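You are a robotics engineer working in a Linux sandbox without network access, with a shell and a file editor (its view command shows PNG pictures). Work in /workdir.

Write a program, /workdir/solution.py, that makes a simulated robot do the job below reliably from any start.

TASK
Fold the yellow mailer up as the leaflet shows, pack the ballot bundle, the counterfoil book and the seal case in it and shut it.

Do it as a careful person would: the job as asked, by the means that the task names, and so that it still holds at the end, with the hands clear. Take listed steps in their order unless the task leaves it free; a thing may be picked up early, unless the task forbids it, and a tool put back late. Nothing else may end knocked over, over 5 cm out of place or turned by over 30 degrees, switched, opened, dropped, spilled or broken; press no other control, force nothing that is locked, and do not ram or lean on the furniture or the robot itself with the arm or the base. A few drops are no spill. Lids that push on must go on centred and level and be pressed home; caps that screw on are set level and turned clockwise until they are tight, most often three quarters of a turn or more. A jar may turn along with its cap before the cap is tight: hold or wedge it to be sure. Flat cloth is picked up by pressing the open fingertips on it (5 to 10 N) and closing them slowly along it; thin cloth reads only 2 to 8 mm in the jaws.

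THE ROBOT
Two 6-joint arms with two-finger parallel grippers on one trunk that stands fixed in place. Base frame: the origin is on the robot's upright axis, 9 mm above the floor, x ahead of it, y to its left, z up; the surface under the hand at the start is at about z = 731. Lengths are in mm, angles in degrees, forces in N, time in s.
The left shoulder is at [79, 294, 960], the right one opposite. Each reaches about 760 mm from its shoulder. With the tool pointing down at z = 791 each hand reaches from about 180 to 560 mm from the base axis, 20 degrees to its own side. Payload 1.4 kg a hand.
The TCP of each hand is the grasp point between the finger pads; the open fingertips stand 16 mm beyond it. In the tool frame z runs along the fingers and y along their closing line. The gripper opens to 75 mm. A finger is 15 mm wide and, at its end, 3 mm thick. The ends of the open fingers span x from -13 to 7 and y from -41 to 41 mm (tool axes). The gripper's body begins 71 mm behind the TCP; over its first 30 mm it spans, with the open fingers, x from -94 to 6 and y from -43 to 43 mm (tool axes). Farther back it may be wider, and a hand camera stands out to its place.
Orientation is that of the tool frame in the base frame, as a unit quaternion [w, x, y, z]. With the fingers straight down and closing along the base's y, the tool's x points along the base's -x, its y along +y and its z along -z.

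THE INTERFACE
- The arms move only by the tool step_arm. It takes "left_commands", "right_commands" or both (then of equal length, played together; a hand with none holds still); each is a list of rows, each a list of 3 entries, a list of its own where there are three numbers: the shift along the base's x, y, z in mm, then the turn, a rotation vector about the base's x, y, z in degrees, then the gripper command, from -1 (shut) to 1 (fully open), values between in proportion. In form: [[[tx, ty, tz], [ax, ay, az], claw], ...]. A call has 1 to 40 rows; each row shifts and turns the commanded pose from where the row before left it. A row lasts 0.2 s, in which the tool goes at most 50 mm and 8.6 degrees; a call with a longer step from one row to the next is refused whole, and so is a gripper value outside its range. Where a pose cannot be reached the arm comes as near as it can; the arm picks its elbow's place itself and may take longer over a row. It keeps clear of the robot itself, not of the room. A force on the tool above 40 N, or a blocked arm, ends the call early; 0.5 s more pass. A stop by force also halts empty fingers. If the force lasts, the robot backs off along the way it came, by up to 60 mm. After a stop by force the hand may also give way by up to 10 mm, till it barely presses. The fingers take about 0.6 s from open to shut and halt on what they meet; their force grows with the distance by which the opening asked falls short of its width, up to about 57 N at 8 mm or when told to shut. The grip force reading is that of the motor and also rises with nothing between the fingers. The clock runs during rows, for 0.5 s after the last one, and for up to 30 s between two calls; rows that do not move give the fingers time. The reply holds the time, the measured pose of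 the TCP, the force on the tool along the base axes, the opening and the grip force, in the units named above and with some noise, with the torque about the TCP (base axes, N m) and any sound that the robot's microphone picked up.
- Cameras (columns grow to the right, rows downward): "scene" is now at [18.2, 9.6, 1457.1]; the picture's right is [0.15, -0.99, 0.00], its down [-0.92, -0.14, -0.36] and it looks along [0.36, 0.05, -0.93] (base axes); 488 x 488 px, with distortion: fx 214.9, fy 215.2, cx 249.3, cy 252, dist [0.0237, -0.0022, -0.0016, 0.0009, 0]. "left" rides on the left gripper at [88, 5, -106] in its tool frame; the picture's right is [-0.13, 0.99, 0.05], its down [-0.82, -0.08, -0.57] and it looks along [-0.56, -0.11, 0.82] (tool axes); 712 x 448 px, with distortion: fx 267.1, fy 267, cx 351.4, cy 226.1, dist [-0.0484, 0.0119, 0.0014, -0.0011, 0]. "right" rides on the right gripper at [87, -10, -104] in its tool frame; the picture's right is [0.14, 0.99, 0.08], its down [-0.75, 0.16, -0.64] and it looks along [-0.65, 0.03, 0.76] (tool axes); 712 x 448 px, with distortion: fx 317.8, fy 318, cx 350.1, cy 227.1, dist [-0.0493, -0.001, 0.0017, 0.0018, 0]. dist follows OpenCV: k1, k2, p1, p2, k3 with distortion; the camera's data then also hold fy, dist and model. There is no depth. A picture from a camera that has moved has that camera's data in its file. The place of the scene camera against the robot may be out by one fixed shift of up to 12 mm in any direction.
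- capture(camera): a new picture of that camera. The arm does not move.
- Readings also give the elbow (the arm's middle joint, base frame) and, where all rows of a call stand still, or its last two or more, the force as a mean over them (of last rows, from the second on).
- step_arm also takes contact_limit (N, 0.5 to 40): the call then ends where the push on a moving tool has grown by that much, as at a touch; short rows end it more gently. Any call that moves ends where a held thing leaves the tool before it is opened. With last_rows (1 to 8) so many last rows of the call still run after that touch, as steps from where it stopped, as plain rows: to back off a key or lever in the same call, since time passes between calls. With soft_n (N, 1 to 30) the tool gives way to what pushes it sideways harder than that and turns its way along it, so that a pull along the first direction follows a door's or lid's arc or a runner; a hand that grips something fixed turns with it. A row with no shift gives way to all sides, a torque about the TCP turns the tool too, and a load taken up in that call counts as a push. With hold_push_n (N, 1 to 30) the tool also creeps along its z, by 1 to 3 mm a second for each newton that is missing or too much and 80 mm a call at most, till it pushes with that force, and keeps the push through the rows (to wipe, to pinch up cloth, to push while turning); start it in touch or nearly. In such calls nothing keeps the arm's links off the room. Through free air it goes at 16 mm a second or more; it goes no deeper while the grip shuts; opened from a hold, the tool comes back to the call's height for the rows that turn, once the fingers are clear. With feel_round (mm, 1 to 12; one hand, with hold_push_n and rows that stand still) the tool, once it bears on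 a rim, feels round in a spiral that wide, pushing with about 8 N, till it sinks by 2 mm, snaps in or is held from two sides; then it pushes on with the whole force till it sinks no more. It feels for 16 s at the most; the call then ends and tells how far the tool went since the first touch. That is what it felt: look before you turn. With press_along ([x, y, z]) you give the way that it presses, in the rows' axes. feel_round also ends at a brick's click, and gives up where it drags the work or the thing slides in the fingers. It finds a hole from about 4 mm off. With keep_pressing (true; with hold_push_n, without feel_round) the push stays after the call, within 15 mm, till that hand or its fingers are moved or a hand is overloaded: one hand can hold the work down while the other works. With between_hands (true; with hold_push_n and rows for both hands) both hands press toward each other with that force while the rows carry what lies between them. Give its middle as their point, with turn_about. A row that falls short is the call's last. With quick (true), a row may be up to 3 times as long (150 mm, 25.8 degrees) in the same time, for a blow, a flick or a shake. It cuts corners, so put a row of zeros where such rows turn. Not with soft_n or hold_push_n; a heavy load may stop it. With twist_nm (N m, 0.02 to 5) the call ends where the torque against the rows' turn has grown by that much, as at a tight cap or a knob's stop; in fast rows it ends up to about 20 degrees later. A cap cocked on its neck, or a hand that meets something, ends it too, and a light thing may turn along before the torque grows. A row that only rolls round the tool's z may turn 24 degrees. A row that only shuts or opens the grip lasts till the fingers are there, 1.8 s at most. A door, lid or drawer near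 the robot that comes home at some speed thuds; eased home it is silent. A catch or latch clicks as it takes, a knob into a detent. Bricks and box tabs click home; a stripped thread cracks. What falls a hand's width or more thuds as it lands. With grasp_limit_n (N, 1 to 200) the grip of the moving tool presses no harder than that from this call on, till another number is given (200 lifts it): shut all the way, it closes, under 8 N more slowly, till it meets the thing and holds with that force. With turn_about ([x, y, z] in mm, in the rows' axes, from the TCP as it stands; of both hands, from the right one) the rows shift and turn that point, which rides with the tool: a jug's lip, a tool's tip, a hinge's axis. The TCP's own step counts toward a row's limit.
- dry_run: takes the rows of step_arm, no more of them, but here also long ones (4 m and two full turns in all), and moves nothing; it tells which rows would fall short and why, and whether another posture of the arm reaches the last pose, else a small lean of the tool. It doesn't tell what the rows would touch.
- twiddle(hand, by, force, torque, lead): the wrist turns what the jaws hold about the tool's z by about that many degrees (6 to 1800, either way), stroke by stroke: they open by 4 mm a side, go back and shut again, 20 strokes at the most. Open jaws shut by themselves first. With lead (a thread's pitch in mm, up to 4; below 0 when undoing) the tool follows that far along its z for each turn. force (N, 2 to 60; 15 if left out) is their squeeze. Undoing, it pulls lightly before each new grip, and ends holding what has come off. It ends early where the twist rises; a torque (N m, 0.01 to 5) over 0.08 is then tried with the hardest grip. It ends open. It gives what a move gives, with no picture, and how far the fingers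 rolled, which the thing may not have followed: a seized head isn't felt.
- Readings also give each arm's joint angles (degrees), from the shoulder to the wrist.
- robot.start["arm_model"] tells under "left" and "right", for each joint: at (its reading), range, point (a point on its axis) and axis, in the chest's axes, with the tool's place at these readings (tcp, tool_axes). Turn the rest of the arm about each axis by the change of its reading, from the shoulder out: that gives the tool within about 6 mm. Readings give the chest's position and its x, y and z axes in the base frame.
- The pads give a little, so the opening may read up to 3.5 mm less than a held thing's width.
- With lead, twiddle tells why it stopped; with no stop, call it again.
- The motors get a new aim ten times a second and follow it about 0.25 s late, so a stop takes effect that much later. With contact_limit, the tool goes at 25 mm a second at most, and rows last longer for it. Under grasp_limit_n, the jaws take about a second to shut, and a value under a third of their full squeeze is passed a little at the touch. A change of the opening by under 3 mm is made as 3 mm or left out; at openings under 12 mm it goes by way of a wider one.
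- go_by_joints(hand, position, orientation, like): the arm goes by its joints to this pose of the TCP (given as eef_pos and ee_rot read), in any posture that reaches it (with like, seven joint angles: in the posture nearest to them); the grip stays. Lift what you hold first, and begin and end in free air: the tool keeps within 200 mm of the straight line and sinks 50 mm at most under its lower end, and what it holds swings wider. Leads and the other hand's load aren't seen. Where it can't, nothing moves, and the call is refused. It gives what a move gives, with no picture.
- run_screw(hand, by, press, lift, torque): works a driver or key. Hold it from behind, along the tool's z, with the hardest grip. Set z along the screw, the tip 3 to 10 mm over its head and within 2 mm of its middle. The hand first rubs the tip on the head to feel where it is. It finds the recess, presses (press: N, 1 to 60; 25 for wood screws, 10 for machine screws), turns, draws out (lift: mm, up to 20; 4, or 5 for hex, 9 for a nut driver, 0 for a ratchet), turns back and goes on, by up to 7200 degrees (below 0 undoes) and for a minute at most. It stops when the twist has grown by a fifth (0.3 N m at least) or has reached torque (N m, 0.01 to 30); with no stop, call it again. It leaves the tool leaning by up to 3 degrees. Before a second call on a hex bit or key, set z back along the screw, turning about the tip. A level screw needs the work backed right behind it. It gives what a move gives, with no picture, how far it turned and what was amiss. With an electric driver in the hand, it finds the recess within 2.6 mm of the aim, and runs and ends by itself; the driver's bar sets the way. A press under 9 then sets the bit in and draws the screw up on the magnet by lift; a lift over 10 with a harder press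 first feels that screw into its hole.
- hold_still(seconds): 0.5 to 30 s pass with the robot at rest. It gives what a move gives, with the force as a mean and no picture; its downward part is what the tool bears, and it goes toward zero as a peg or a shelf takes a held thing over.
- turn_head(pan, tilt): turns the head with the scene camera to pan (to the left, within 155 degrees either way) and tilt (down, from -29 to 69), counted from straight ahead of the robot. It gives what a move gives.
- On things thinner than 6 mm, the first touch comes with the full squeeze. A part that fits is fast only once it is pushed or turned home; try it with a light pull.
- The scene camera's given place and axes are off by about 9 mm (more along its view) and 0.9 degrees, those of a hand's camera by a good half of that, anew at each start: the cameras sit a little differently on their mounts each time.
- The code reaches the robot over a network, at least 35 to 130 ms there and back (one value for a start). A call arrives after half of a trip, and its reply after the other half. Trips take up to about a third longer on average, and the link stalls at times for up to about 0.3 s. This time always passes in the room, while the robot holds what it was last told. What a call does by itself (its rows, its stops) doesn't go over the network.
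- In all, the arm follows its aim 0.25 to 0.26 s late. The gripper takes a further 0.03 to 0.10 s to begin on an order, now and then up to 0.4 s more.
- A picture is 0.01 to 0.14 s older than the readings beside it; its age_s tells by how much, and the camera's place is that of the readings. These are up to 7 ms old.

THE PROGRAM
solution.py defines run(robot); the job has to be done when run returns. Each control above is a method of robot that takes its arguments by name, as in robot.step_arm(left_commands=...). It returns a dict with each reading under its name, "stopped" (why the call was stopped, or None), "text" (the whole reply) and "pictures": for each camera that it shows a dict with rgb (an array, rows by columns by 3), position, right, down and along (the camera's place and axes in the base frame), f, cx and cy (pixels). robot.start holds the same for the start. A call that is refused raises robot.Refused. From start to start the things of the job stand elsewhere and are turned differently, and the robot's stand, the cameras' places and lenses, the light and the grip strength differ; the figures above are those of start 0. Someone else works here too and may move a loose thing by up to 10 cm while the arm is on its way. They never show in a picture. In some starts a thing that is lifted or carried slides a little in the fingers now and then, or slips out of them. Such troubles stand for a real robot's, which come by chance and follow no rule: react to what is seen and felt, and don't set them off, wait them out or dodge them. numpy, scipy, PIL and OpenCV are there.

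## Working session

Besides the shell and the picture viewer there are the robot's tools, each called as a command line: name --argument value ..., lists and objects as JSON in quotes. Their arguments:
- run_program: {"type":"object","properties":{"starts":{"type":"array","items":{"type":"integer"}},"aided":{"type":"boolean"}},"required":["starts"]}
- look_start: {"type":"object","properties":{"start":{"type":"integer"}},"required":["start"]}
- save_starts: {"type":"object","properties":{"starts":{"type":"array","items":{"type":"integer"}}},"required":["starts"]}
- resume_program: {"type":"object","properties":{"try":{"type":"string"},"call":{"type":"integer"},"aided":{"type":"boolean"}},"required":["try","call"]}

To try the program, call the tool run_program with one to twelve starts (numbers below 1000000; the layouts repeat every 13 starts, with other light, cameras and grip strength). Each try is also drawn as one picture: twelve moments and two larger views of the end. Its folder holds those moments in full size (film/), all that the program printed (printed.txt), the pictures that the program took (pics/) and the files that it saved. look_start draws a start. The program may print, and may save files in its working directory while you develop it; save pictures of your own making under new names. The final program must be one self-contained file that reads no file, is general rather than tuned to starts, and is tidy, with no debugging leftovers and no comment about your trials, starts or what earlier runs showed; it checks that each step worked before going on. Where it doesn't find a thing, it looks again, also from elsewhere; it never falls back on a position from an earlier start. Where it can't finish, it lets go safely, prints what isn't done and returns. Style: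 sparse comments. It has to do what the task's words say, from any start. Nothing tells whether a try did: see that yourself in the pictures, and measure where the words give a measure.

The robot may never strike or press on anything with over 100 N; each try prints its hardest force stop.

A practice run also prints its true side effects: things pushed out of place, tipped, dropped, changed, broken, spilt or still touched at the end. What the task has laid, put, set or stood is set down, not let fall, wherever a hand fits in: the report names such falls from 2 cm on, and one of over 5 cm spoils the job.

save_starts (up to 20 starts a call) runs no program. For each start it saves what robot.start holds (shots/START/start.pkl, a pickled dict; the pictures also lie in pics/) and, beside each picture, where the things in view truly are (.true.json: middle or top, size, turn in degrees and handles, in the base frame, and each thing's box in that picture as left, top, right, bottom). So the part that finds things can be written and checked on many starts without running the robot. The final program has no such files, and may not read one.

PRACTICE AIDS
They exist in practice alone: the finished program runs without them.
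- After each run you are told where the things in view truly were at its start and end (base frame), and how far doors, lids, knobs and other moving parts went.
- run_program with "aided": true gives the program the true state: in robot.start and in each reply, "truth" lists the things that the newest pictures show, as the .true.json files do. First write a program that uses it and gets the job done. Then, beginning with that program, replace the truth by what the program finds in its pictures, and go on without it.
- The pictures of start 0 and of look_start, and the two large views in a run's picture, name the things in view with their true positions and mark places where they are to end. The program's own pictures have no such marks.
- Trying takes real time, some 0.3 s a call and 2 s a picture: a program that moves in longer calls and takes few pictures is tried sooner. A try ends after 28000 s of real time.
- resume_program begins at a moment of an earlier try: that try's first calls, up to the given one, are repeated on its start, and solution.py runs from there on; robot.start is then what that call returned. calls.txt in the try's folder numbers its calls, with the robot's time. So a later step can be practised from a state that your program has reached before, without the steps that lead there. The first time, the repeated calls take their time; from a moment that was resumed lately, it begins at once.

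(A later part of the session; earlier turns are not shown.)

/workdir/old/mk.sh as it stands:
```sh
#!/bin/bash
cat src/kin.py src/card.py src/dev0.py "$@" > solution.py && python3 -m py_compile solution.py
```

```bash
cd /workdir && wc -l src/*.py && cat mk.sh && cat src/job.py
```

```text
  127 src/arms.py
   89 src/base.py
  110 src/cam.py
   86 src/card.py
  109 src/dev.py
  202 src/dev0.py
  139 src/eyes.py
   79 src/items.py
  437 src/job.py
  169 src/kin.py
  216 src/pack.py
 1763 total
#!/bin/bash
# mk.sh            -> final program;  mk.sh 'STOP=5'  -> development build with that extra line
cat src/{kin,card,cam,eyes,items,arms,base,pack,job}.py > solution.py
if [ $# -gt 0 ]; then cat src/dev.py >> solution.py; printf '%s\n' "$@" >> solution.py; fi
python3 -m py_compile solution.py


ERECT = {name: 90.0 * (name not in ("lid", "tuck") and "wing" not in name) for name in CREASES}
PIVOT = vec(60, 0, 0)


def under_lid(angle, v=106, r=150, push=(0, 0), hinge=66.5, behind=0):
    """The fingertip from the side behind the lid, which is turned like a page; push is across and along it."""
    out, normal = vec(cos(angle), 0, sin(angle)), vec(-sin(angle), 0, cos(angle))
    tip = vec(hinge, v, 0) + (r + 66.5 - hinge) * out - behind * normal
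    dip, = lookup(tip[2], (5, 33), (55, 8)) if angle < 60 else lookup(angle, (60, 8), (90, 15), (165, 45))
    slant, = lookup(angle, (0, 20), (30, 15), (90, 12), (165, -10))
    way = vec(cos(dip) * sin(slant), -cos(dip) * cos(slant), -sin(dip))
    return pointing(tip, way, force=push[0] * normal - push[1] * out)


def behind_lid(angle, r, push=(0, 0)):
    return under_lid(angle, 65, r, push, behind=4)


def on_side_wall(u, z, lean=30, grip=0, push=0):
    return aim([u, 104.7, z], 0, lean, 0, grip, force=[0, 0, -push])


def with_lid(step, angle):
    return step.within(about([66.5, 0, 72.8], [0, -angle, 0]))


class Job(Packer):
    def __init__(self, robot):
        super().__init__(robot)
        self.latched = []

    def calibrate(self, frame, *aims):
        views = [self.scene]
        for step in aims:
            self.go(BOTH, step.but(grip=75), frame=frame, rest=1)
            views += self.capture(*SIDE)
        self.box.fit(views, (50, 40, 30, 20, 12, 8, 5, 3, 3), learn=True)
        return views

    def look_around(self):
        self.go(BOTH, ASIDE)
        self.arms.reply = self.robot.turn_head(pan=0, tilt=62)
        self.scene, = self.capture("scene")
        self.box.search(self.scene)
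        self.box.fit([self.scene], (20, 12, 8))
        self.calibrate(pose([400, 0, self.table]), aim([-30, 230, 150], 30, 15), aim([-40, 150, 90], 30, 25, -90),
                       aim([-70, 130, 130], 10, 10, -30), aim([20, 190, 140], 55, -3, 88))
        self.top, self.leaflet = map_table(self.scene, self.box.frame, self.box.fold)
        for name in ITEMS:
            self.locate(name)

    def refine(self):
        views = self.calibrate(self.box.frame, aim([-25, 140, 40], 8, 8), aim([0, 150, 90], 30, 25, -90),
                               aim([110, 160, 70], 55, 5, -35), aim([-30, 170, 70], 40, 10, 80))
        for hand in SIDE:
            self.box.fit_fingertips([view for view in views if view.camera == hand])
        self.survey()

    def station(self, x):
        """The most central pose at this distance in which the mailer keeps clear of the leaflet."""
        clear = distance(self.leaflet)
        frames = [pose([x, y, self.box.frame[2, 3]], rz(y / 15)) for y in sorted(range(-100, 101, 10), key=abs)]
        return max(frames, key=lambda frame: min(clear[shadow(frame, self.box.fold)].min(), 12))

    def route(self, goal):
        """Poses through which the blank can be slid and turned to a goal."""
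        start, clear = self.box.frame, distance(self.leaflet)

        def strokes(*stops):
            frames = []
            for A, B in zip(stops, stops[1:]):
                count = int(max(abs(heading(inv(A) @ B)) / 42, norm(B[:3, 3] - A[:3, 3]) / 170)) + 1
                frames += [blend(A @ pose(PIVOT), B @ pose(PIVOT), (k + 1) / count) @ pose(-PIVOT) for k in range(count)]
            return frames

        def turned_at(x, y):
            return strokes(start, *[pose([x, y, T[2, 3]], T[:3, :3]) @ pose(-PIVOT) for T in (start, goal)], goal)

        if abs(heading(inv(start) @ goal)) < 42:
            return strokes(start, goal)
        centres = sorted(((x, y) for x in (450, 430, 410) for y in range(-60, 121, 20)),
                         key=lambda c: np.hypot(c[0] - 450, c[1]))
        return turned_at(*max(centres, key=lambda c: min(values_at(clear, c), 305)))

    def stroke(self, goal):
        """Slides the blank under two fingertips."""
        start = self.box.frame
        middle = heading(blend(start, goal, 0.5))
        grab, span = (pose([-5, 0, 0]), 195) if abs(middle) < 20 else (pose([5, 0, 0], rz(-middle)), 120)
        frames = start @ grab, goal @ grab
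        fingers = {hand: max((aim([0, span, 0], 14, lean).of(hand) for lean in (10, 20, 0, 30, -10)), key=lambda a: min(
            ease(hand, *[a.but([0, 0, z]).within(T) for T in frames for z in (0, 70)]), 20)) for hand in SIDE}

        def step(frame, *heights, press=0, pull=0, **options):
            self.arms.move({hand: [a.within(frame).but([0, 0, z], force=pull * unit(
                a.within(frames[1]).tip - a.within(frames[0]).tip) - [0, 0, press]) for z in heights]
                for hand, a in fingers.items()}, **options)

        step(frames[0], 80, 40, rest=1)
        if self.box.agreement(self.capture("left")[0]) < 0.5:
            raise Trouble("the mailer has moved")
        step(frames[0], 10)
        step(frames[0], 1, press=6, mm=4)
        step(frames[1], 1, press=6, pull=4.5, mm=8, deg=3)
        step(frames[1], 2, 70, mm=15)

    def slide(self, x):
        def there():
            off = inv(self.station(x)) @ self.box.frame
            return abs(off[0, 3]) < 10 and abs(off[1, 3]) < 14 and abs(heading(off)) < 4

        self.attempt("slide the mailer", lambda: self.stroke(self.next_stroke(self.station(x))), there, tries=14)

    def next_stroke(self, goal):
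        frames = self.route(goal)
        return frames[len(frames) > 1 and norm(apply(frames[0], PIVOT) - apply(self.box.frame, PIVOT)) < 40]

    def clear_space(self):
        stops = [self.box.frame, *self.route(self.station(360)), self.station(405)]
        self.swept = np.any([shadow(blend(A, B, s), self.box.fold) for A, B in zip(stops, stops[1:])
                             for s in np.linspace(0, 1, 7)], 0)
        zones = [(-60, 60, 250, 400), (170, 300, 100, 325), (-60, 60, -300, -250)]
        self.elbowroom = cover([apply(self.station(x), [[a, c, 0], [b, c, 0], [b, d, 0], [a, d, 0]])
                                for (a, b, c, d), x in zip(zones, (395, 360, 405))])
        taken, obstacles = distance(self.swept | self.elbowroom) < 4, standing(pose([410, 0, self.table]), ERECT)
        for name in sorted(ITEMS, key=lambda item: -abs(self.items[item][1, 3])):
            first = self.items[name]
            if values_at(taken, footprint(name, first)).any() or not best_grasp(first, obstacles):
                parked = []
                self.attempt(f"put the {name} aside", lambda: parked.append(self.park(name, obstacles)), lambda: parked)

    def pin(self, hand, spot, push, *approach):
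        """Holds the mailer down with a fingertip."""
        self.go(hand, *[spot.but(shift) for shift in approach or [(0, 0, 70)]], spot.but([0, 0, 9]))
        self.go(hand, spot.but(force=[0, 0, -push]), mm=5, rest=1)
        self.glance(OTHER[hand])

    def lift_wing(self):
        """Bends the left wing up by its edge, so that a finger can get under the lid."""
        self.slide(360)
        self.pin("right", pointing([175, 20, 1], [0.4, -0.3, -1], [-1, 0.5, 0]), 9)
        for down in (1.5, 1, 2.5):
            beside = aim([210, 171, -7], 12, 14, 0, 20, 1)
            self.go("left", beside.but([0, 4, 47]), beside.but([0, 1, 15]))
            self.go("left", beside, mm=4)
            level = self.miss("left")[2] - 7

            def at_edge(angle, push=6.0, lift=0.0):
                return aim([210, 96.7 + 64 * cos(angle), level + 64 * sin(angle)], 12, 14, 0, 20, 1,
                           rx(angle) @ [0, -push, lift])

            self.go("left", at_edge(0).but([0, 10, 0], force=[0, 0, -down]), at_edge(0, down + 1, -down),
                    at_edge(0, 6 + down / 2, -down), mm=4)
            self.go("left", at_edge(0), at_edge(0), at_edge(18, 6, 1.4), mm=4)
            if self.miss("left")[1] > -11:
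                self.go("left", at_edge(28, 5.8, 2.1), at_edge(41, 5.2, 3), at_edge(55, 4.5, 3), mm=4, rest=1)
                break
        self.leave("left", [0, 8, 1], [0, 16, 3], [0, 30, 5])
        self.leave("right", [0, 0, 60])

    def reach_under_lid(self):
        self.go("left", under_lid(1, 190).but([0, 0, 50]), under_lid(1, 180).but([0, 0, 10]))
        self.go("left", under_lid(1, 175), under_lid(1), mm=8)

    def crease_front(self):
        """Turns the whole blank about the front crease, after which the front wall stays a little raised."""
        self.slide(360)
        self.pin("right", pointing([-85, 10, 1], [0.1, -0.4, -1], [-0.3, 1, 0]), 12)
        self.reach_under_lid()
        self.go("left", *[under_lid(a, push=(1, 0), hinge=-66.5) for a in (4, 10, 20, 30, 45, 60, 70)], mm=15)
        self.go("left", *[under_lid(a, hinge=-66.5) for a in (45, 30, 15, 8, 4)],
                *[under_lid(2, v) for v in (106, 130, 180)], under_lid(2, 190).but([0, 0, 50]), mm=20)
        self.leave("right", [0, 0, 80])

    def raise_front(self):
        def outside(angle, push=0):
            out, normal = vec(-cos(angle), 0, sin(angle)), vec(sin(angle), 0, cos(angle))
            r, gap, tilt, lean, rise = lookup(angle, (20, 67, 13, 30, 29, 50), (50, 62, 9, 30, 33, 25),
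                                              (80, 58, 2, 30, 35, 0), (120, 60, 2, 30, 35, -40), (150, 60, 2, 25, 35, -80))
            return aim(vec(-66.5, 28, 0) + r * out - gap * normal, tilt, lean, -90, 20, -1,
                       push * vec(cos(rise), 0, sin(rise)))

        self.slide(405)
        self.pin("right", aim([75, 15, 1], 25, 10, -30), 15, [-30, 100, 115], [-20, 0, 105])
        self.go("left", aim([-150, 80, 80], 30, 15, -90, 20, -1), aim([-150, 28, 20], 30, 18, -90, 20, -1))
        self.go("left", outside(20), mm=8)
        self.braced("left", outside(35, 3), outside(50, 4), *[outside(a, 5) for a in (70, 95, 115, 130)], share=0.8, mm=8)
        self.braced("left", outside(140, 8), outside(150, 13), outside(158, 17), share=0.5, mm=8, rest=7)
        self.braced("left", *[outside(a) for a in (135, 110, 85, 65)], mm=12)
        self.leave("left", [-10, 0, 60])
        self.leave("right", [-20, 0, 105], [-30, 100, 115])

    def crease_back(self):
        self.slide(360)
        self.pin("right", aim([15, 5, 1], 20, 8, -75), 12, [-30, 100, 115], [-20, 0, 105])
        self.reach_under_lid()
        self.braced("left", *[under_lid(a, push=(2, 0)) for a in (10, 20, 30, 45, 60, 75, 88)], mm=12)
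        self.braced("left", *[under_lid(a) for a in (60, 45, 30, 20)], mm=20)
        self.leave("right", [0, 0, 50], [0, 170, 90])
        self.leave("left", [0, 90, 0])

    def raise_back(self):
        def on_wall(angle, r, push=0):
            tip = vec(66.5 + r * cos(angle) + 4 * sin(angle), 50, r * sin(angle) - 4 * cos(angle))
            return pointing(tip, [-0.05, -0.6, -1], [-1, 0.3, 0], [-0.3 * push, 0, -push])

        self.slide(360)
        self.pin("right", pointing([10, 190, 1], [0.2, -0.45, -1], [-1, 0.3, 0]), 14)
        start = self.box.fold["back"] - 9
        self.go("left", under_lid(start, 200, 200), under_lid(start, 106, 200), behind_lid(start + 2, 200))
        self.go("left", *[behind_lid(angle, r, (1.5, 1.5)) for angle, r in (
            (45, 200), (60, 195), (75, 190), (90, 175), (105, 160), (120, 140), (128, 120)) if angle > start], mm=12)
        self.go("left", *[on_wall(a, 58, push) for a, push in ((132, 4), (142, 7), (152, 12), (158, 17))], mm=8, rest=5)
        self.go("left", on_wall(140, 58), on_wall(125, 65), behind_lid(110, 90), behind_lid(90, 100),
                behind_lid(70, 100), mm=12)
        self.leave("right", [-5, 20, 25], [-50, 60, 80])
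        self.go("left", aim([120, 130, 100], 70, 20), aim([110, 200, 100], 60, 25))

    def fold_ears(self, hand):
        def behind(end, angle, push=0, r=45, z=32):
            out, normal = vec(-end * sin(angle), cos(angle), 0), vec(-end * cos(angle), -sin(angle), 0)
            attitude = lookup(angle, (50, 40, 10, 80), (100, 40, -8, 75)) if end < 0 else lookup(
                angle, (0, 50, 0, -45), (50, 60, 5, -25), (90, 62, 15, -5), (125, 58, 30, 15), (160, 52, 40, 35))
            return aim(vec(end * 69, 105, z) + r * out - 6 * normal, *attitude, force=push * normal)

        self.slide(402)
        self.pin(OTHER[hand], aim([0, 42, 1], 20, 8, -75), 15, [-30, 100, 115], [-20, 0, 105])
        for end, name in ((1, " back ear"), (-1, " front ear")):
            if self.box.fold[hand + name] < 80:
                self.go(hand, behind(end, -20, r=110, z=80), behind(end, -28, r=85), behind(end, -32))
                self.braced(hand, *[behind(end, a, 1.5) for a in (0, 20, 40, 60, 90)],
                            *[behind(end, a, 2.5) for a in (110, 130, 145, 160)], mm=8, rest=5)
                self.braced(hand, *[behind(end, a) for a in (140, 110, 80)], mm=12)
                self.leave(hand, [0, 70, 30])
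        self.leave(OTHER[hand], [-20, 0, 105], [-30, 100, 115])

    def clamp(self, hand, grasp, approach, squeeze, thickness):
        """Holds the mailer by a wall."""
        self.go(hand, grasp.but(approach, 40), grasp.but(grip=40))
        self.go(hand, grasp.but(), grasp_limit_n=squeeze, rest=3)
        if abs(self.arms.opening(hand) - thickness) > 0.55 * thickness:
            raise Trouble("the wall is not between the fingers")

    def press_lid_forward(self, hand, r):
        self.go(hand, aim([100, 210, r], 60, 25), under_lid(60, 180, r), behind_lid(60, r))
        self.go(hand, behind_lid(75, r, (1, 0)), behind_lid(92, r, (1.5, 0)), mm=10)

    def release_lid(self, hand, r):
        self.go(hand, behind_lid(75, r), behind_lid(65, r), mm=8)
        self.go(hand, under_lid(62, 180, r), aim([100, 210, r], 60, 25), HOME)

    def reach_under_side(self, hand, z):
        self.go(hand, aim([-25, 285, z + 35], 57, 10), aim([-25, 280, z], 57, 10))
        self.go(hand, aim([-25, 235, z], 57, 10), mm=8)

    def roll_over(self, hand):
        """Raises a side wall with one finger and bends its inner half over the other finger."""
        def outside(angle):
            tilt, lean, grip = lookup(angle, (0, 57, 10, 0), (25, 75, 15, 0), (50, 75, 22, 0), (70, 75, 28, 31),
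                                      (90, 65, 28, 62), (100, 60, 28, 62))
            return aim([0, 108.3 + 124 * cos(angle) + 3 * sin(angle), 124 * sin(angle)], tilt, lean, 0, grip, -1,
                       1.5 * vec(0, -sin(angle), cos(angle)))

        self.braced(hand, *[outside(a) for a in (10, 25, 40, 55, 70, 85, 95)], mm=10)
        self.braced(hand, *[self.rolling(a) for a in (30, 50, 75, 90, 105)], mm=8)

    @staticmethod
    def rolling(angle):
        v, z, tilt, lean, grip = lookup(angle, (20, 91, 124, 55, 27, 65), (50, 68, 112, 40, 27, 66), (75, 55, 93, 27, 27, 68),
                                        (90, 52, 79, 24, 27, 68), (110, 55, 60, 16, 28, 61), (135, 65, 41, 4, 30, 50),
                                        (160, 82, 28, -5, 33, 33), (180, 100, 24, -2, 33, 9))
        force = 3.5 * vec(0, -cos(angle), -sin(angle)) if angle < 100 else vec(0, 0, -1.5)
        return aim([8, v, z], tilt, lean, 0, grip, -1, force)

    def roll_in(self, hand):
        self.go(hand, *[self.rolling(a) for a in (122, 135, 148, 160, 170, 180)], mm=4, rest=2, grasp_limit_n=200)

    def seat(self, hand):
        """Presses the rolled wall down and together till its tabs click."""
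        for push in (7, 12):
            self.go(hand, on_side_wall(8, 16, 33, 20), on_side_wall(8, 16, 33, 20, push), mm=5)
            self.go(hand, on_side_wall(8, 16, 33, 7, push), rest=3)
            if self.arms.clicks:
                self.latched.append(hand)
                self.box.fold.update({name: 90.0 for name in CREASES if hand in name and "wing" not in name},
                                     front=90.0, back=90.0)
                break
        self.go(hand, on_side_wall(8, 19, 33, 30), on_side_wall(8, 45, 33, 30), mm=8)
        self.go(hand, on_side_wall(-32, 110, 33, 30), HOME)

    def first_side(self):
        def on_front_wall(angle, push=0, tipped=0):
            return aim([-66.5 - 45 * cos(angle), 65, 45 * sin(angle)], 30, 90 - angle, -90,
                       force=[0, 0, -push]).within(about([66.5, 0, 0], [0, tipped, 0]))

        self.slide(402)
        self.arms.clicks = 0
        self.clamp("right", on_front_wall(self.box.fold["front"]), [-5, 0, 60], 20, 3)
        self.go("right", on_front_wall(88, 8), mm=6)
        self.press_lid_forward("left", 100)
        self.release_lid("left", 100)
        self.go("right", on_front_wall(88), on_front_wall(88, -1, 6), on_front_wall(88, -1, 13), mm=6)
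        self.reach_under_side("left", 4)
        self.go("right", on_front_wall(88), on_front_wall(88, 8), mm=6)
        self.glance("right", "left")
        self.roll_over("left")
        self.leave("right", [0, 0, 70], grip=40)
        self.press_lid_forward("right", 130)
        self.roll_in("left")
        self.release_lid("right", 130)
        self.seat("left")

    def tow(self, hand, x):
        """Holds the mailer by a finished side wall and draws it to its station."""
        self.clamp(hand, on_side_wall(-14, 44, 31), [-20, 0, 65], 30, 9)
        self.box.frame = self.station(x)
        self.go(hand, on_side_wall(-14, 44, 31), on_side_wall(-14, 44, 31, push=4), mm=8, deg=3, rest=1)
        self.glance(OTHER[hand])

    def second_side(self):
        def holding(push, tipped=0):
            return hold.but(force=[0, 0, -push]).within(about([0, 110, 0], [-tipped, 0, 0]))

        self.tow("left", 410)
        self.arms.clicks, hold = 0, self.here("left")
        self.go("left", holding(2, 4), holding(2, 8), mm=6, deg=3)
        self.reach_under_side("right", 20)
        self.go("left", holding(2), holding(5), mm=6, deg=3)
        self.roll_over("right")
        self.roll_in("right")
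        self.seat("right")
        self.leave("left", [-15, 0, 50], [-35, 0, 70], grip=30)

    def hold_front_wall(self, hand):
        grasp = aim([-66.5, 55, 42], 35, 0, -90)
        self.clamp(hand, grasp, [-10, 20, 63], 35, 3)
        self.go(hand, grasp.but(force=[0, 0, -5]), rest=1)
        self.glance(OTHER[hand])

    def fold_wing(self, hand):
        def around(angle, push=0, ahead=0):
            grip, = lookup(angle, (95, 70), (120, 54), (150, 32), (175, 11))
            return aim([66.5 - ahead - 47 * sin(angle) + 3 * cos(angle), 96.7 + 47 * cos(angle) + 2 * sin(angle), 138],
                       55, -3, 88, grip, 1, [-0.7 * push * max(cos(angle), 0), -push * sin(angle), 0])

        if hand == "left":
            self.tow("right", 410)
        else:
            self.hold_front_wall("left")
        self.go(hand, around(-25).but([-50, 90, 0]), around(-25).but([0, 50, 0]), around(-25), grasp_limit_n=200)
        self.braced(hand, around(0), around(25, 1.2, 7), around(50, 2.4, 4),
                    *[around(a, 2.8) for a in (75, 95, 120, 150, 175)], mm=6, rest=8)
        self.go(hand, around(175).but(grip=60), rest=2)
        self.leave(hand, [-10, 80, 10], [-60, 170, 0])
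        self.leave(OTHER[hand], [-15, 20, 50], [-35, 60, 75], grip=30)

    def crease_tuck(self):
        def pinching(lid, angle, grip=0, push=0):
            step = aim([66.5, 40, 236], 45, 0, -90, grip).within(about([66.5, 0, 202.2], [0, -angle, 0]))
            return with_lid(step, lid).but(force=[push, 0, 0])

        self.hold_front_wall("left")
        start = pinching(self.box.fold["lid"], self.box.fold["tuck"], 50)
        self.go("right", start.but([-60, 190, -20]), start.but([0, 110, 0]), start)
        self.go("right", start.but(grip=0), grasp_limit_n=200, rest=3)
        self.braced("right", pinching(-3, 50, 0, 2), pinching(-12, 85, 0, 2.5), pinching(-24, 108, 0, 3), mm=8, rest=1)
        self.braced("right", pinching(-8, 70), pinching(0, 42), mm=8)
        self.go("right", pinching(0, 42, 30), rest=2)
        self.leave("right", [0, 85, 10], [-40, 190, 0])
        self.leave("left", [-15, 40, 50], [-30, 120, 70], grip=30)

    def shut(self):
        """The right hand spans lid and tuck and steers the tuck in behind the front wall; the left presses."""
        def spanning(lid, angle, slack, push=0):
            turn = min(lid, 30)
            grip = (40 * sin(angle) + 3) / cos(turn) + slack
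            tip = vec(66.5 - 40 * sin(angle) + 1.5 * cos(angle), 40, 202.2 + 40 * cos(angle) + 1.5 * sin(angle))
            step = aim([0, 0, 0], 35, 0, -90, grip, -1).within(pose(tip, ry(turn)))
            return with_lid(step, lid).but(force=[0, 0, -push])

        def on_lid(angle, push=0, gap=2):
            out, normal = vec(-cos(angle), 0, sin(angle)), vec(sin(angle), 0, cos(angle))
            return aim(vec(66.5, 40, 72.8) + 85 * out + gap * normal, 40, 0, -70, force=[0, 0, -push])

        start = spanning(0, 20, 45)
        self.go("right", start.but([-60, 180, -20]), start.but([0, 80, 0]), start)
        self.go("right", spanning(0, 55, 28, 1), spanning(0, 95, 15, 2), spanning(5, 115, 8, 2), spanning(20, 118, 5, 2),
                spanning(30, 120, -2, 2), *[spanning(lid, 120, -2, 2.5) for lid in (45, 58, 70)], mm=6)
        self.go("left", on_lid(20, gap=50).but([0, 100, 0]), on_lid(20, gap=30))
        self.go("left", on_lid(20, 3), mm=6)
        last = self.here("right")
        self.go("right", last.but(grip=last.grip + 4), last.but(-60 * last.T[:3, 2], last.grip + 10), mm=8)
        self.go("right", HOME)
        self.go("left", on_lid(10, 4), on_lid(0, 4), on_lid(0, 10), mm=5, rest=2)
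        self.go("left", on_lid(0), on_lid(0, gap=70), mm=8)

    def bend(self, act, least, *creases):
        self.attempt("fold the " + " and the ".join(creases), act,
                     lambda: all(self.box.fold[crease] > least for crease in creases), *creases)

    def steps(self):
        yield "find the things", self.look_around
        yield "clear a space", self.clear_space
        yield "lay the mailer straight", lambda: self.slide(360)
        yield "check the hands against the cameras", self.refine
        yield "lift a wing", lambda: self.bend(self.lift_wing, 12, "left wing")
        yield "crease the front wall", lambda: self.bend(self.crease_front, 13, "front")
        yield "raise the front wall", lambda: self.bend(self.raise_front, 70, "front")
        yield "crease the back wall", lambda: self.bend(self.crease_back, 18, "back")
        yield "raise the back wall", lambda: self.bend(self.raise_back, 70, "back")
        for hand in ("right", "left"):
            yield f"fold the {hand} ears in", lambda h=hand: self.bend(
                lambda: self.fold_ears(h), 80, h + " back ear", h + " front ear")
        for hand, act in (("left", self.first_side), ("right", self.second_side)):
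            yield f"roll the {hand} wall in", lambda h=hand, a=act: self.attempt(
                f"latch the {h} wall", a, lambda: h in self.latched, tries=1)
        for name in ITEMS:
            yield f"pack the {name}", lambda n=name: self.attempt(
                f"pack the {n}", lambda: self.pack(n), lambda: n in self.packed, tries=6)
        for hand in SIDE:
            yield f"fold the {hand} wing", lambda h=hand: self.bend(lambda: self.fold_wing(h), 85, h + " wing")
        yield "fold the tuck", lambda: self.bend(self.crease_tuck, 28, "tuck")
        yield "shut the lid", lambda: self.bend(self.shut, 86, "lid")


def run(robot):
    job = Job(robot)
    steps = list(job.steps())
    for number, (_, step) in enumerate(steps):
        try:
            step()
        except (Trouble, robot.Refused) as trouble:
            job.let_go()
            print(f"Stopped: {trouble}. Not done:", ", ".join(what for what, _ in steps[number:]))
            return
```

```bash
cd /workdir && cat src/base.py src/arms.py
```

```text
BOTH = "both"
HOME = aim([375, 250, 875], 30, 15)
ASIDE = aim([300, 480, 980], grip=75)
ROOM = np.eye(4)


class Worker:
    """Moves and looks in the mailer's frame. Aims are given for the left hand and mirrored for the right."""

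    def __init__(self, robot):
        self.robot, self.box = robot, Tracker(table=740)
        self.arms = Arms(robot, self.box)

    def go(self, hand, *aims, frame=None, **options):
        frames = [ROOM if a in (HOME, ASIDE) else self.box.frame if frame is None else frame for a in aims]
        self.arms.move({h: [a.of(h).within(T) for a, T in zip(aims, frames)] for h in SIDE if hand in (h, BOTH)},
                       **options)

    def braced(self, hand, *aims, share=1.0, **options):
        """Moves one hand while the other, which holds the mailer, pushes against it."""
        path, hold = [a.of(hand).within(self.box.frame) for a in aims], self.arms.aim[OTHER[hand]]
        against = [hold.but(force=[*-share * a.force[:2], hold.force[2]]) for a in path]
        self.arms.move({hand: path, OTHER[hand]: against}, **options)

    def here(self, hand):
        return self.arms.aim[hand].within(inv(self.box.frame)).of(hand)

    def miss(self, hand):
        """How far the fingertips are from their aim."""
        return (self.arms.at(hand)[:3, 3] - self.arms.aim[hand].tip) @ self.box.frame[:3, :3] * [1, SIDE[hand], 1]

    def leave(self, hand, *shifts, grip=None):
        start = self.here(hand)
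        self.go(hand, start.but(), start.but(grip=grip), *[start.but(shift, grip) for shift in shifts], HOME, mm=25)

    def capture(self, *cameras):
        views = [View(c, self.robot.capture(camera=c)["pictures"][c], self.arms.reply) for c in cameras]
        for view in views:
            view.settle(self.box.errors)
        return views

    def glance(self, *cameras):
        if self.box.follow(self.capture(*cameras)) < 0.6:
            raise Trouble("the mailer has moved")

    def survey(self, *creases):
        """Finds the mailer's pose and the angles of these creases, from farther off if need be."""
        for outlook in (HOME, ASIDE, HOME):
            self.go(BOTH, outlook, rest=1)
            views = self.capture(*CAMERAS)
            self.scene, before = views[-1], (self.box.frame, dict(self.box.fold))
            quality = self.box.follow(views, creases)
            if quality < 0.75:
                nearby = quality, self.box.frame, self.box.fold
                self.box.frame, self.box.fold = before
                self.box.search(self.scene)
                afar = self.box.follow(views, creases), self.box.frame, self.box.fold
                quality, self.box.frame, self.box.fold = max(nearby, afar, key=lambda fit: fit[0])
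            if quality > 0.6 and outlook is HOME:
                return
        raise Trouble("the mailer is not to be seen")

    def let_go(self):
        """Takes the push off, opens the fingers and draws both hands back and up."""
        for shift in (0, 50, None):
            for hand in SIDE:
                now = Aim(self.arms.at(hand), np.clip(self.arms.opening(hand) + 15 * (shift == 0), 0, 75))
                rise = max(self.box.frame[2, 3] + 130 - now.tip[2], 0)
                way = vec(0, 30 * SIDE[hand], rise) if shift is None else -shift * now.T[:3, 2]
                try:
                    self.arms.move({hand: [now.but(way)]}, mm=15, rest=1)
                except (Trouble, self.robot.Refused):
                    self.arms.take_stock()

    def attempt(self, what, act, done, *creases, tries=4):
        """Repeats an action until its result is seen."""
        for _ in range(tries):
            if done():
                return
            try:
                act()
            except (Trouble, self.robot.Refused) as trouble:
                print(f"{what}: {trouble}")
                self.let_go()
            self.survey(*creases)
        if not done():
            raise Trouble(f"could not {what}")


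OTHER = {"left": "right", "right": "left"}
TIP = vec(-1, 0, 15.5)
JOINT_LAG = vec(0.25, 0.9, 0.55, 0.3, 0.37, 0.35)
JOINT_STIFFNESS = vec(80, 80, 80, 10, 10, 10)


class Trouble(Exception):
    """A step cannot go on as planned."""


class Aim:
    """Pose of the point between the fingertips, the opening, and the force to put on what they touch."""

    def __init__(self, T, grip=0.0, force=(0, 0, 0)):
        self.T, self.tip, self.grip, self.force = T, T[:3, 3], grip, np.asarray(force, float)

    def within(self, frame):
        return Aim(frame @ self.T, self.grip, frame[:3, :3] @ self.force)

    def of(self, hand):
        return Aim(mirrored(self.T, SIDE[hand]), self.grip, self.force * [1, SIDE[hand], 1])

    def but(self, shift=(0, 0, 0), grip=None, force=(0, 0, 0)):
        return Aim(pose(shift) @ self.T, self.grip if grip is None else grip, force)

    def toward(self, goal, s):
        return Aim(blend(self.T, goal.T, s), self.grip + s * (goal.grip - self.grip),
                   self.force + s * (goal.force - self.force))

    def joints(self, hand):
        return inverse(self.T @ pose(-TIP), SIDE[hand])


def aim(tip, tilt=0, lean=0, spin=0, grip=0.0, finger=0, force=(0, 0, 0)):
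    """An aim for the left hand, tilted outward and leant toward the robot; finger puts one fingertip at tip."""
    R = rx(-tilt) @ ry(-lean) @ rz(spin) @ DOWN
    return Aim(pose(tip - R[:, 1] * finger * grip / 2, R), grip, force)


def pointing(tip, way, camera=(-1, 0, 0), force=(0, 0, 0)):
    z = unit(way)
    x = unit(camera - np.dot(camera, z) * z)
    return Aim(pose(tip, np.array([x, np.cross(z, x), z]).T), 0.0, force)


class Arms:
    """Leads the fingertips through aims, making up for the joints' offsets, lag and softness."""

    def __init__(self, robot, tracker):
        self.robot, self.tracker, self.reply, self.clicks = robot, tracker, robot.start, 0
        self.trend = {hand: np.zeros(6) for hand in SIDE}
        self.take_stock()

    def take_stock(self):
        self.command = {hand: reading(self.reply, hand) for hand in SIDE}
        self.aim = {hand: Aim(self.at(hand), np.clip(self.opening(hand), 0, 75)) for hand in SIDE}

    def opening(self, hand):
        return self.reply[hand + "_opening"]

    def at(self, hand):
        errors, q = self.tracker.errors[hand], inverse(reading(self.reply, hand), SIDE[hand])[0]
        return pose(errors[12:]) @ forward(q + errors[:6], SIDE[hand]) @ pose(TIP)

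    def rows(self, paths, mm, deg, rest):
        steps = {hand: [self.aim[hand]] for hand in paths}
        for goals in zip(*paths.values()):
            legs = [(steps[hand], steps[hand][-1], goal) for hand, goal in zip(paths, goals)]
            count = max(max(norm(b.tip - a.tip) / mm, norm(rotvec(b.T[:3, :3] @ a.T[:3, :3].T)) / deg,
                            norm(b.force - a.force) / 2, abs(b.grip - a.grip) / 25, 1) for _, a, b in legs)
            for path, a, b in legs:
                path += [a.toward(b, s) for s in np.linspace(0, 1, int(np.ceil(count)) + 1)[1:]]
        return {hand: path + path[-1:] * rest for hand, path in steps.items()}

    def commands(self, hand, path):
        """The pose to command for each aim, and how far beyond the aim it lies."""
        poses = [self.command[hand]]
        strain = [norm(poses[0][:3, 3] - self.reply[hand + "_eef_pos"])]
        joints = [step.but(-self.tracker.errors[hand][12:]).joints(hand)[0] for step in path]
        for before, q, step in zip(joints, joints[1:], path[1:]):
            J = jacobian(q, SIDE[hand], step.tip)
            give = J.T @ step.force / 1000 / JOINT_STIFFNESS
            give /= max(1, norm(J @ give) / 80)
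            self.trend[hand] = np.clip(self.trend[hand] + (q - before) / 0.25, -1, 1)
            lead = JOINT_LAG * self.trend[hand] + np.degrees(give)
            poses.append(forward(q - self.tracker.errors[hand][:6] + lead, SIDE[hand]))
            strain.append(norm(J @ give))
        return poses, strain

    def move(self, paths, mm=30, deg=6, rest=0, **options):
        steps = self.rows(paths, mm, deg, rest)
        total = max(map(len, steps.values())) - 1
        poses, strain = {hand: [self.command[hand]] * (total + 1) for hand in SIDE}, {}
        for hand in SIDE:
            if hand in paths:
                poses[hand], strain[hand] = self.commands(hand, steps[hand])
            else:
                steps[hand] = [self.aim[hand]] * (total + 1)
        moving, end = list(paths), 0
        for _ in range(total + 5):
            # The robot takes a quickly growing strain for a blocked arm, so it is built up over several calls.
            begin, end = end, end + 1
            while end < min(begin + 40, total) and all(s[end + 1] < max(42, s[begin] + 20) for s in strain.values()):
                end += 1
            rows = {}
            for hand in moving:
                way = [self.command[hand]] + poses[hand][begin + 1:end + 1]
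                rows[hand + "_commands"] = [
                    [(B[:3, 3] - A[:3, 3]).tolist(), rotvec(B[:3, :3] @ A[:3, :3].T).tolist(), step.grip / 37.5 - 1]
                    for A, B, step in zip(way, way[1:], steps[hand][begin + 1:])]
            self.reply = self.robot.step_arm(quick=True, **rows, **options)
            text, moving, options = self.reply["text"], list(paths), {}
            self.clicks += sum(line.count("click") for line in text.splitlines() if line.startswith("heard"))
            if self.reply["stopped"] or "out of reach" in text:
                self.take_stock()
                row = re.search(r"stopped in row (\d+).*left the tool", text)
                if not row:
                    raise Trouble(self.reply["stopped"] or "a pose is out of reach")
                moving, end = list(SIDE), begin + int(row[1]) - 1
                continue
            self.command = {hand: poses[hand][end] for hand in SIDE}
            self.aim = {hand: steps[hand][end] for hand in SIDE}
            if end == total:
                return
        raise Trouble("the move keeps being stopped")
```

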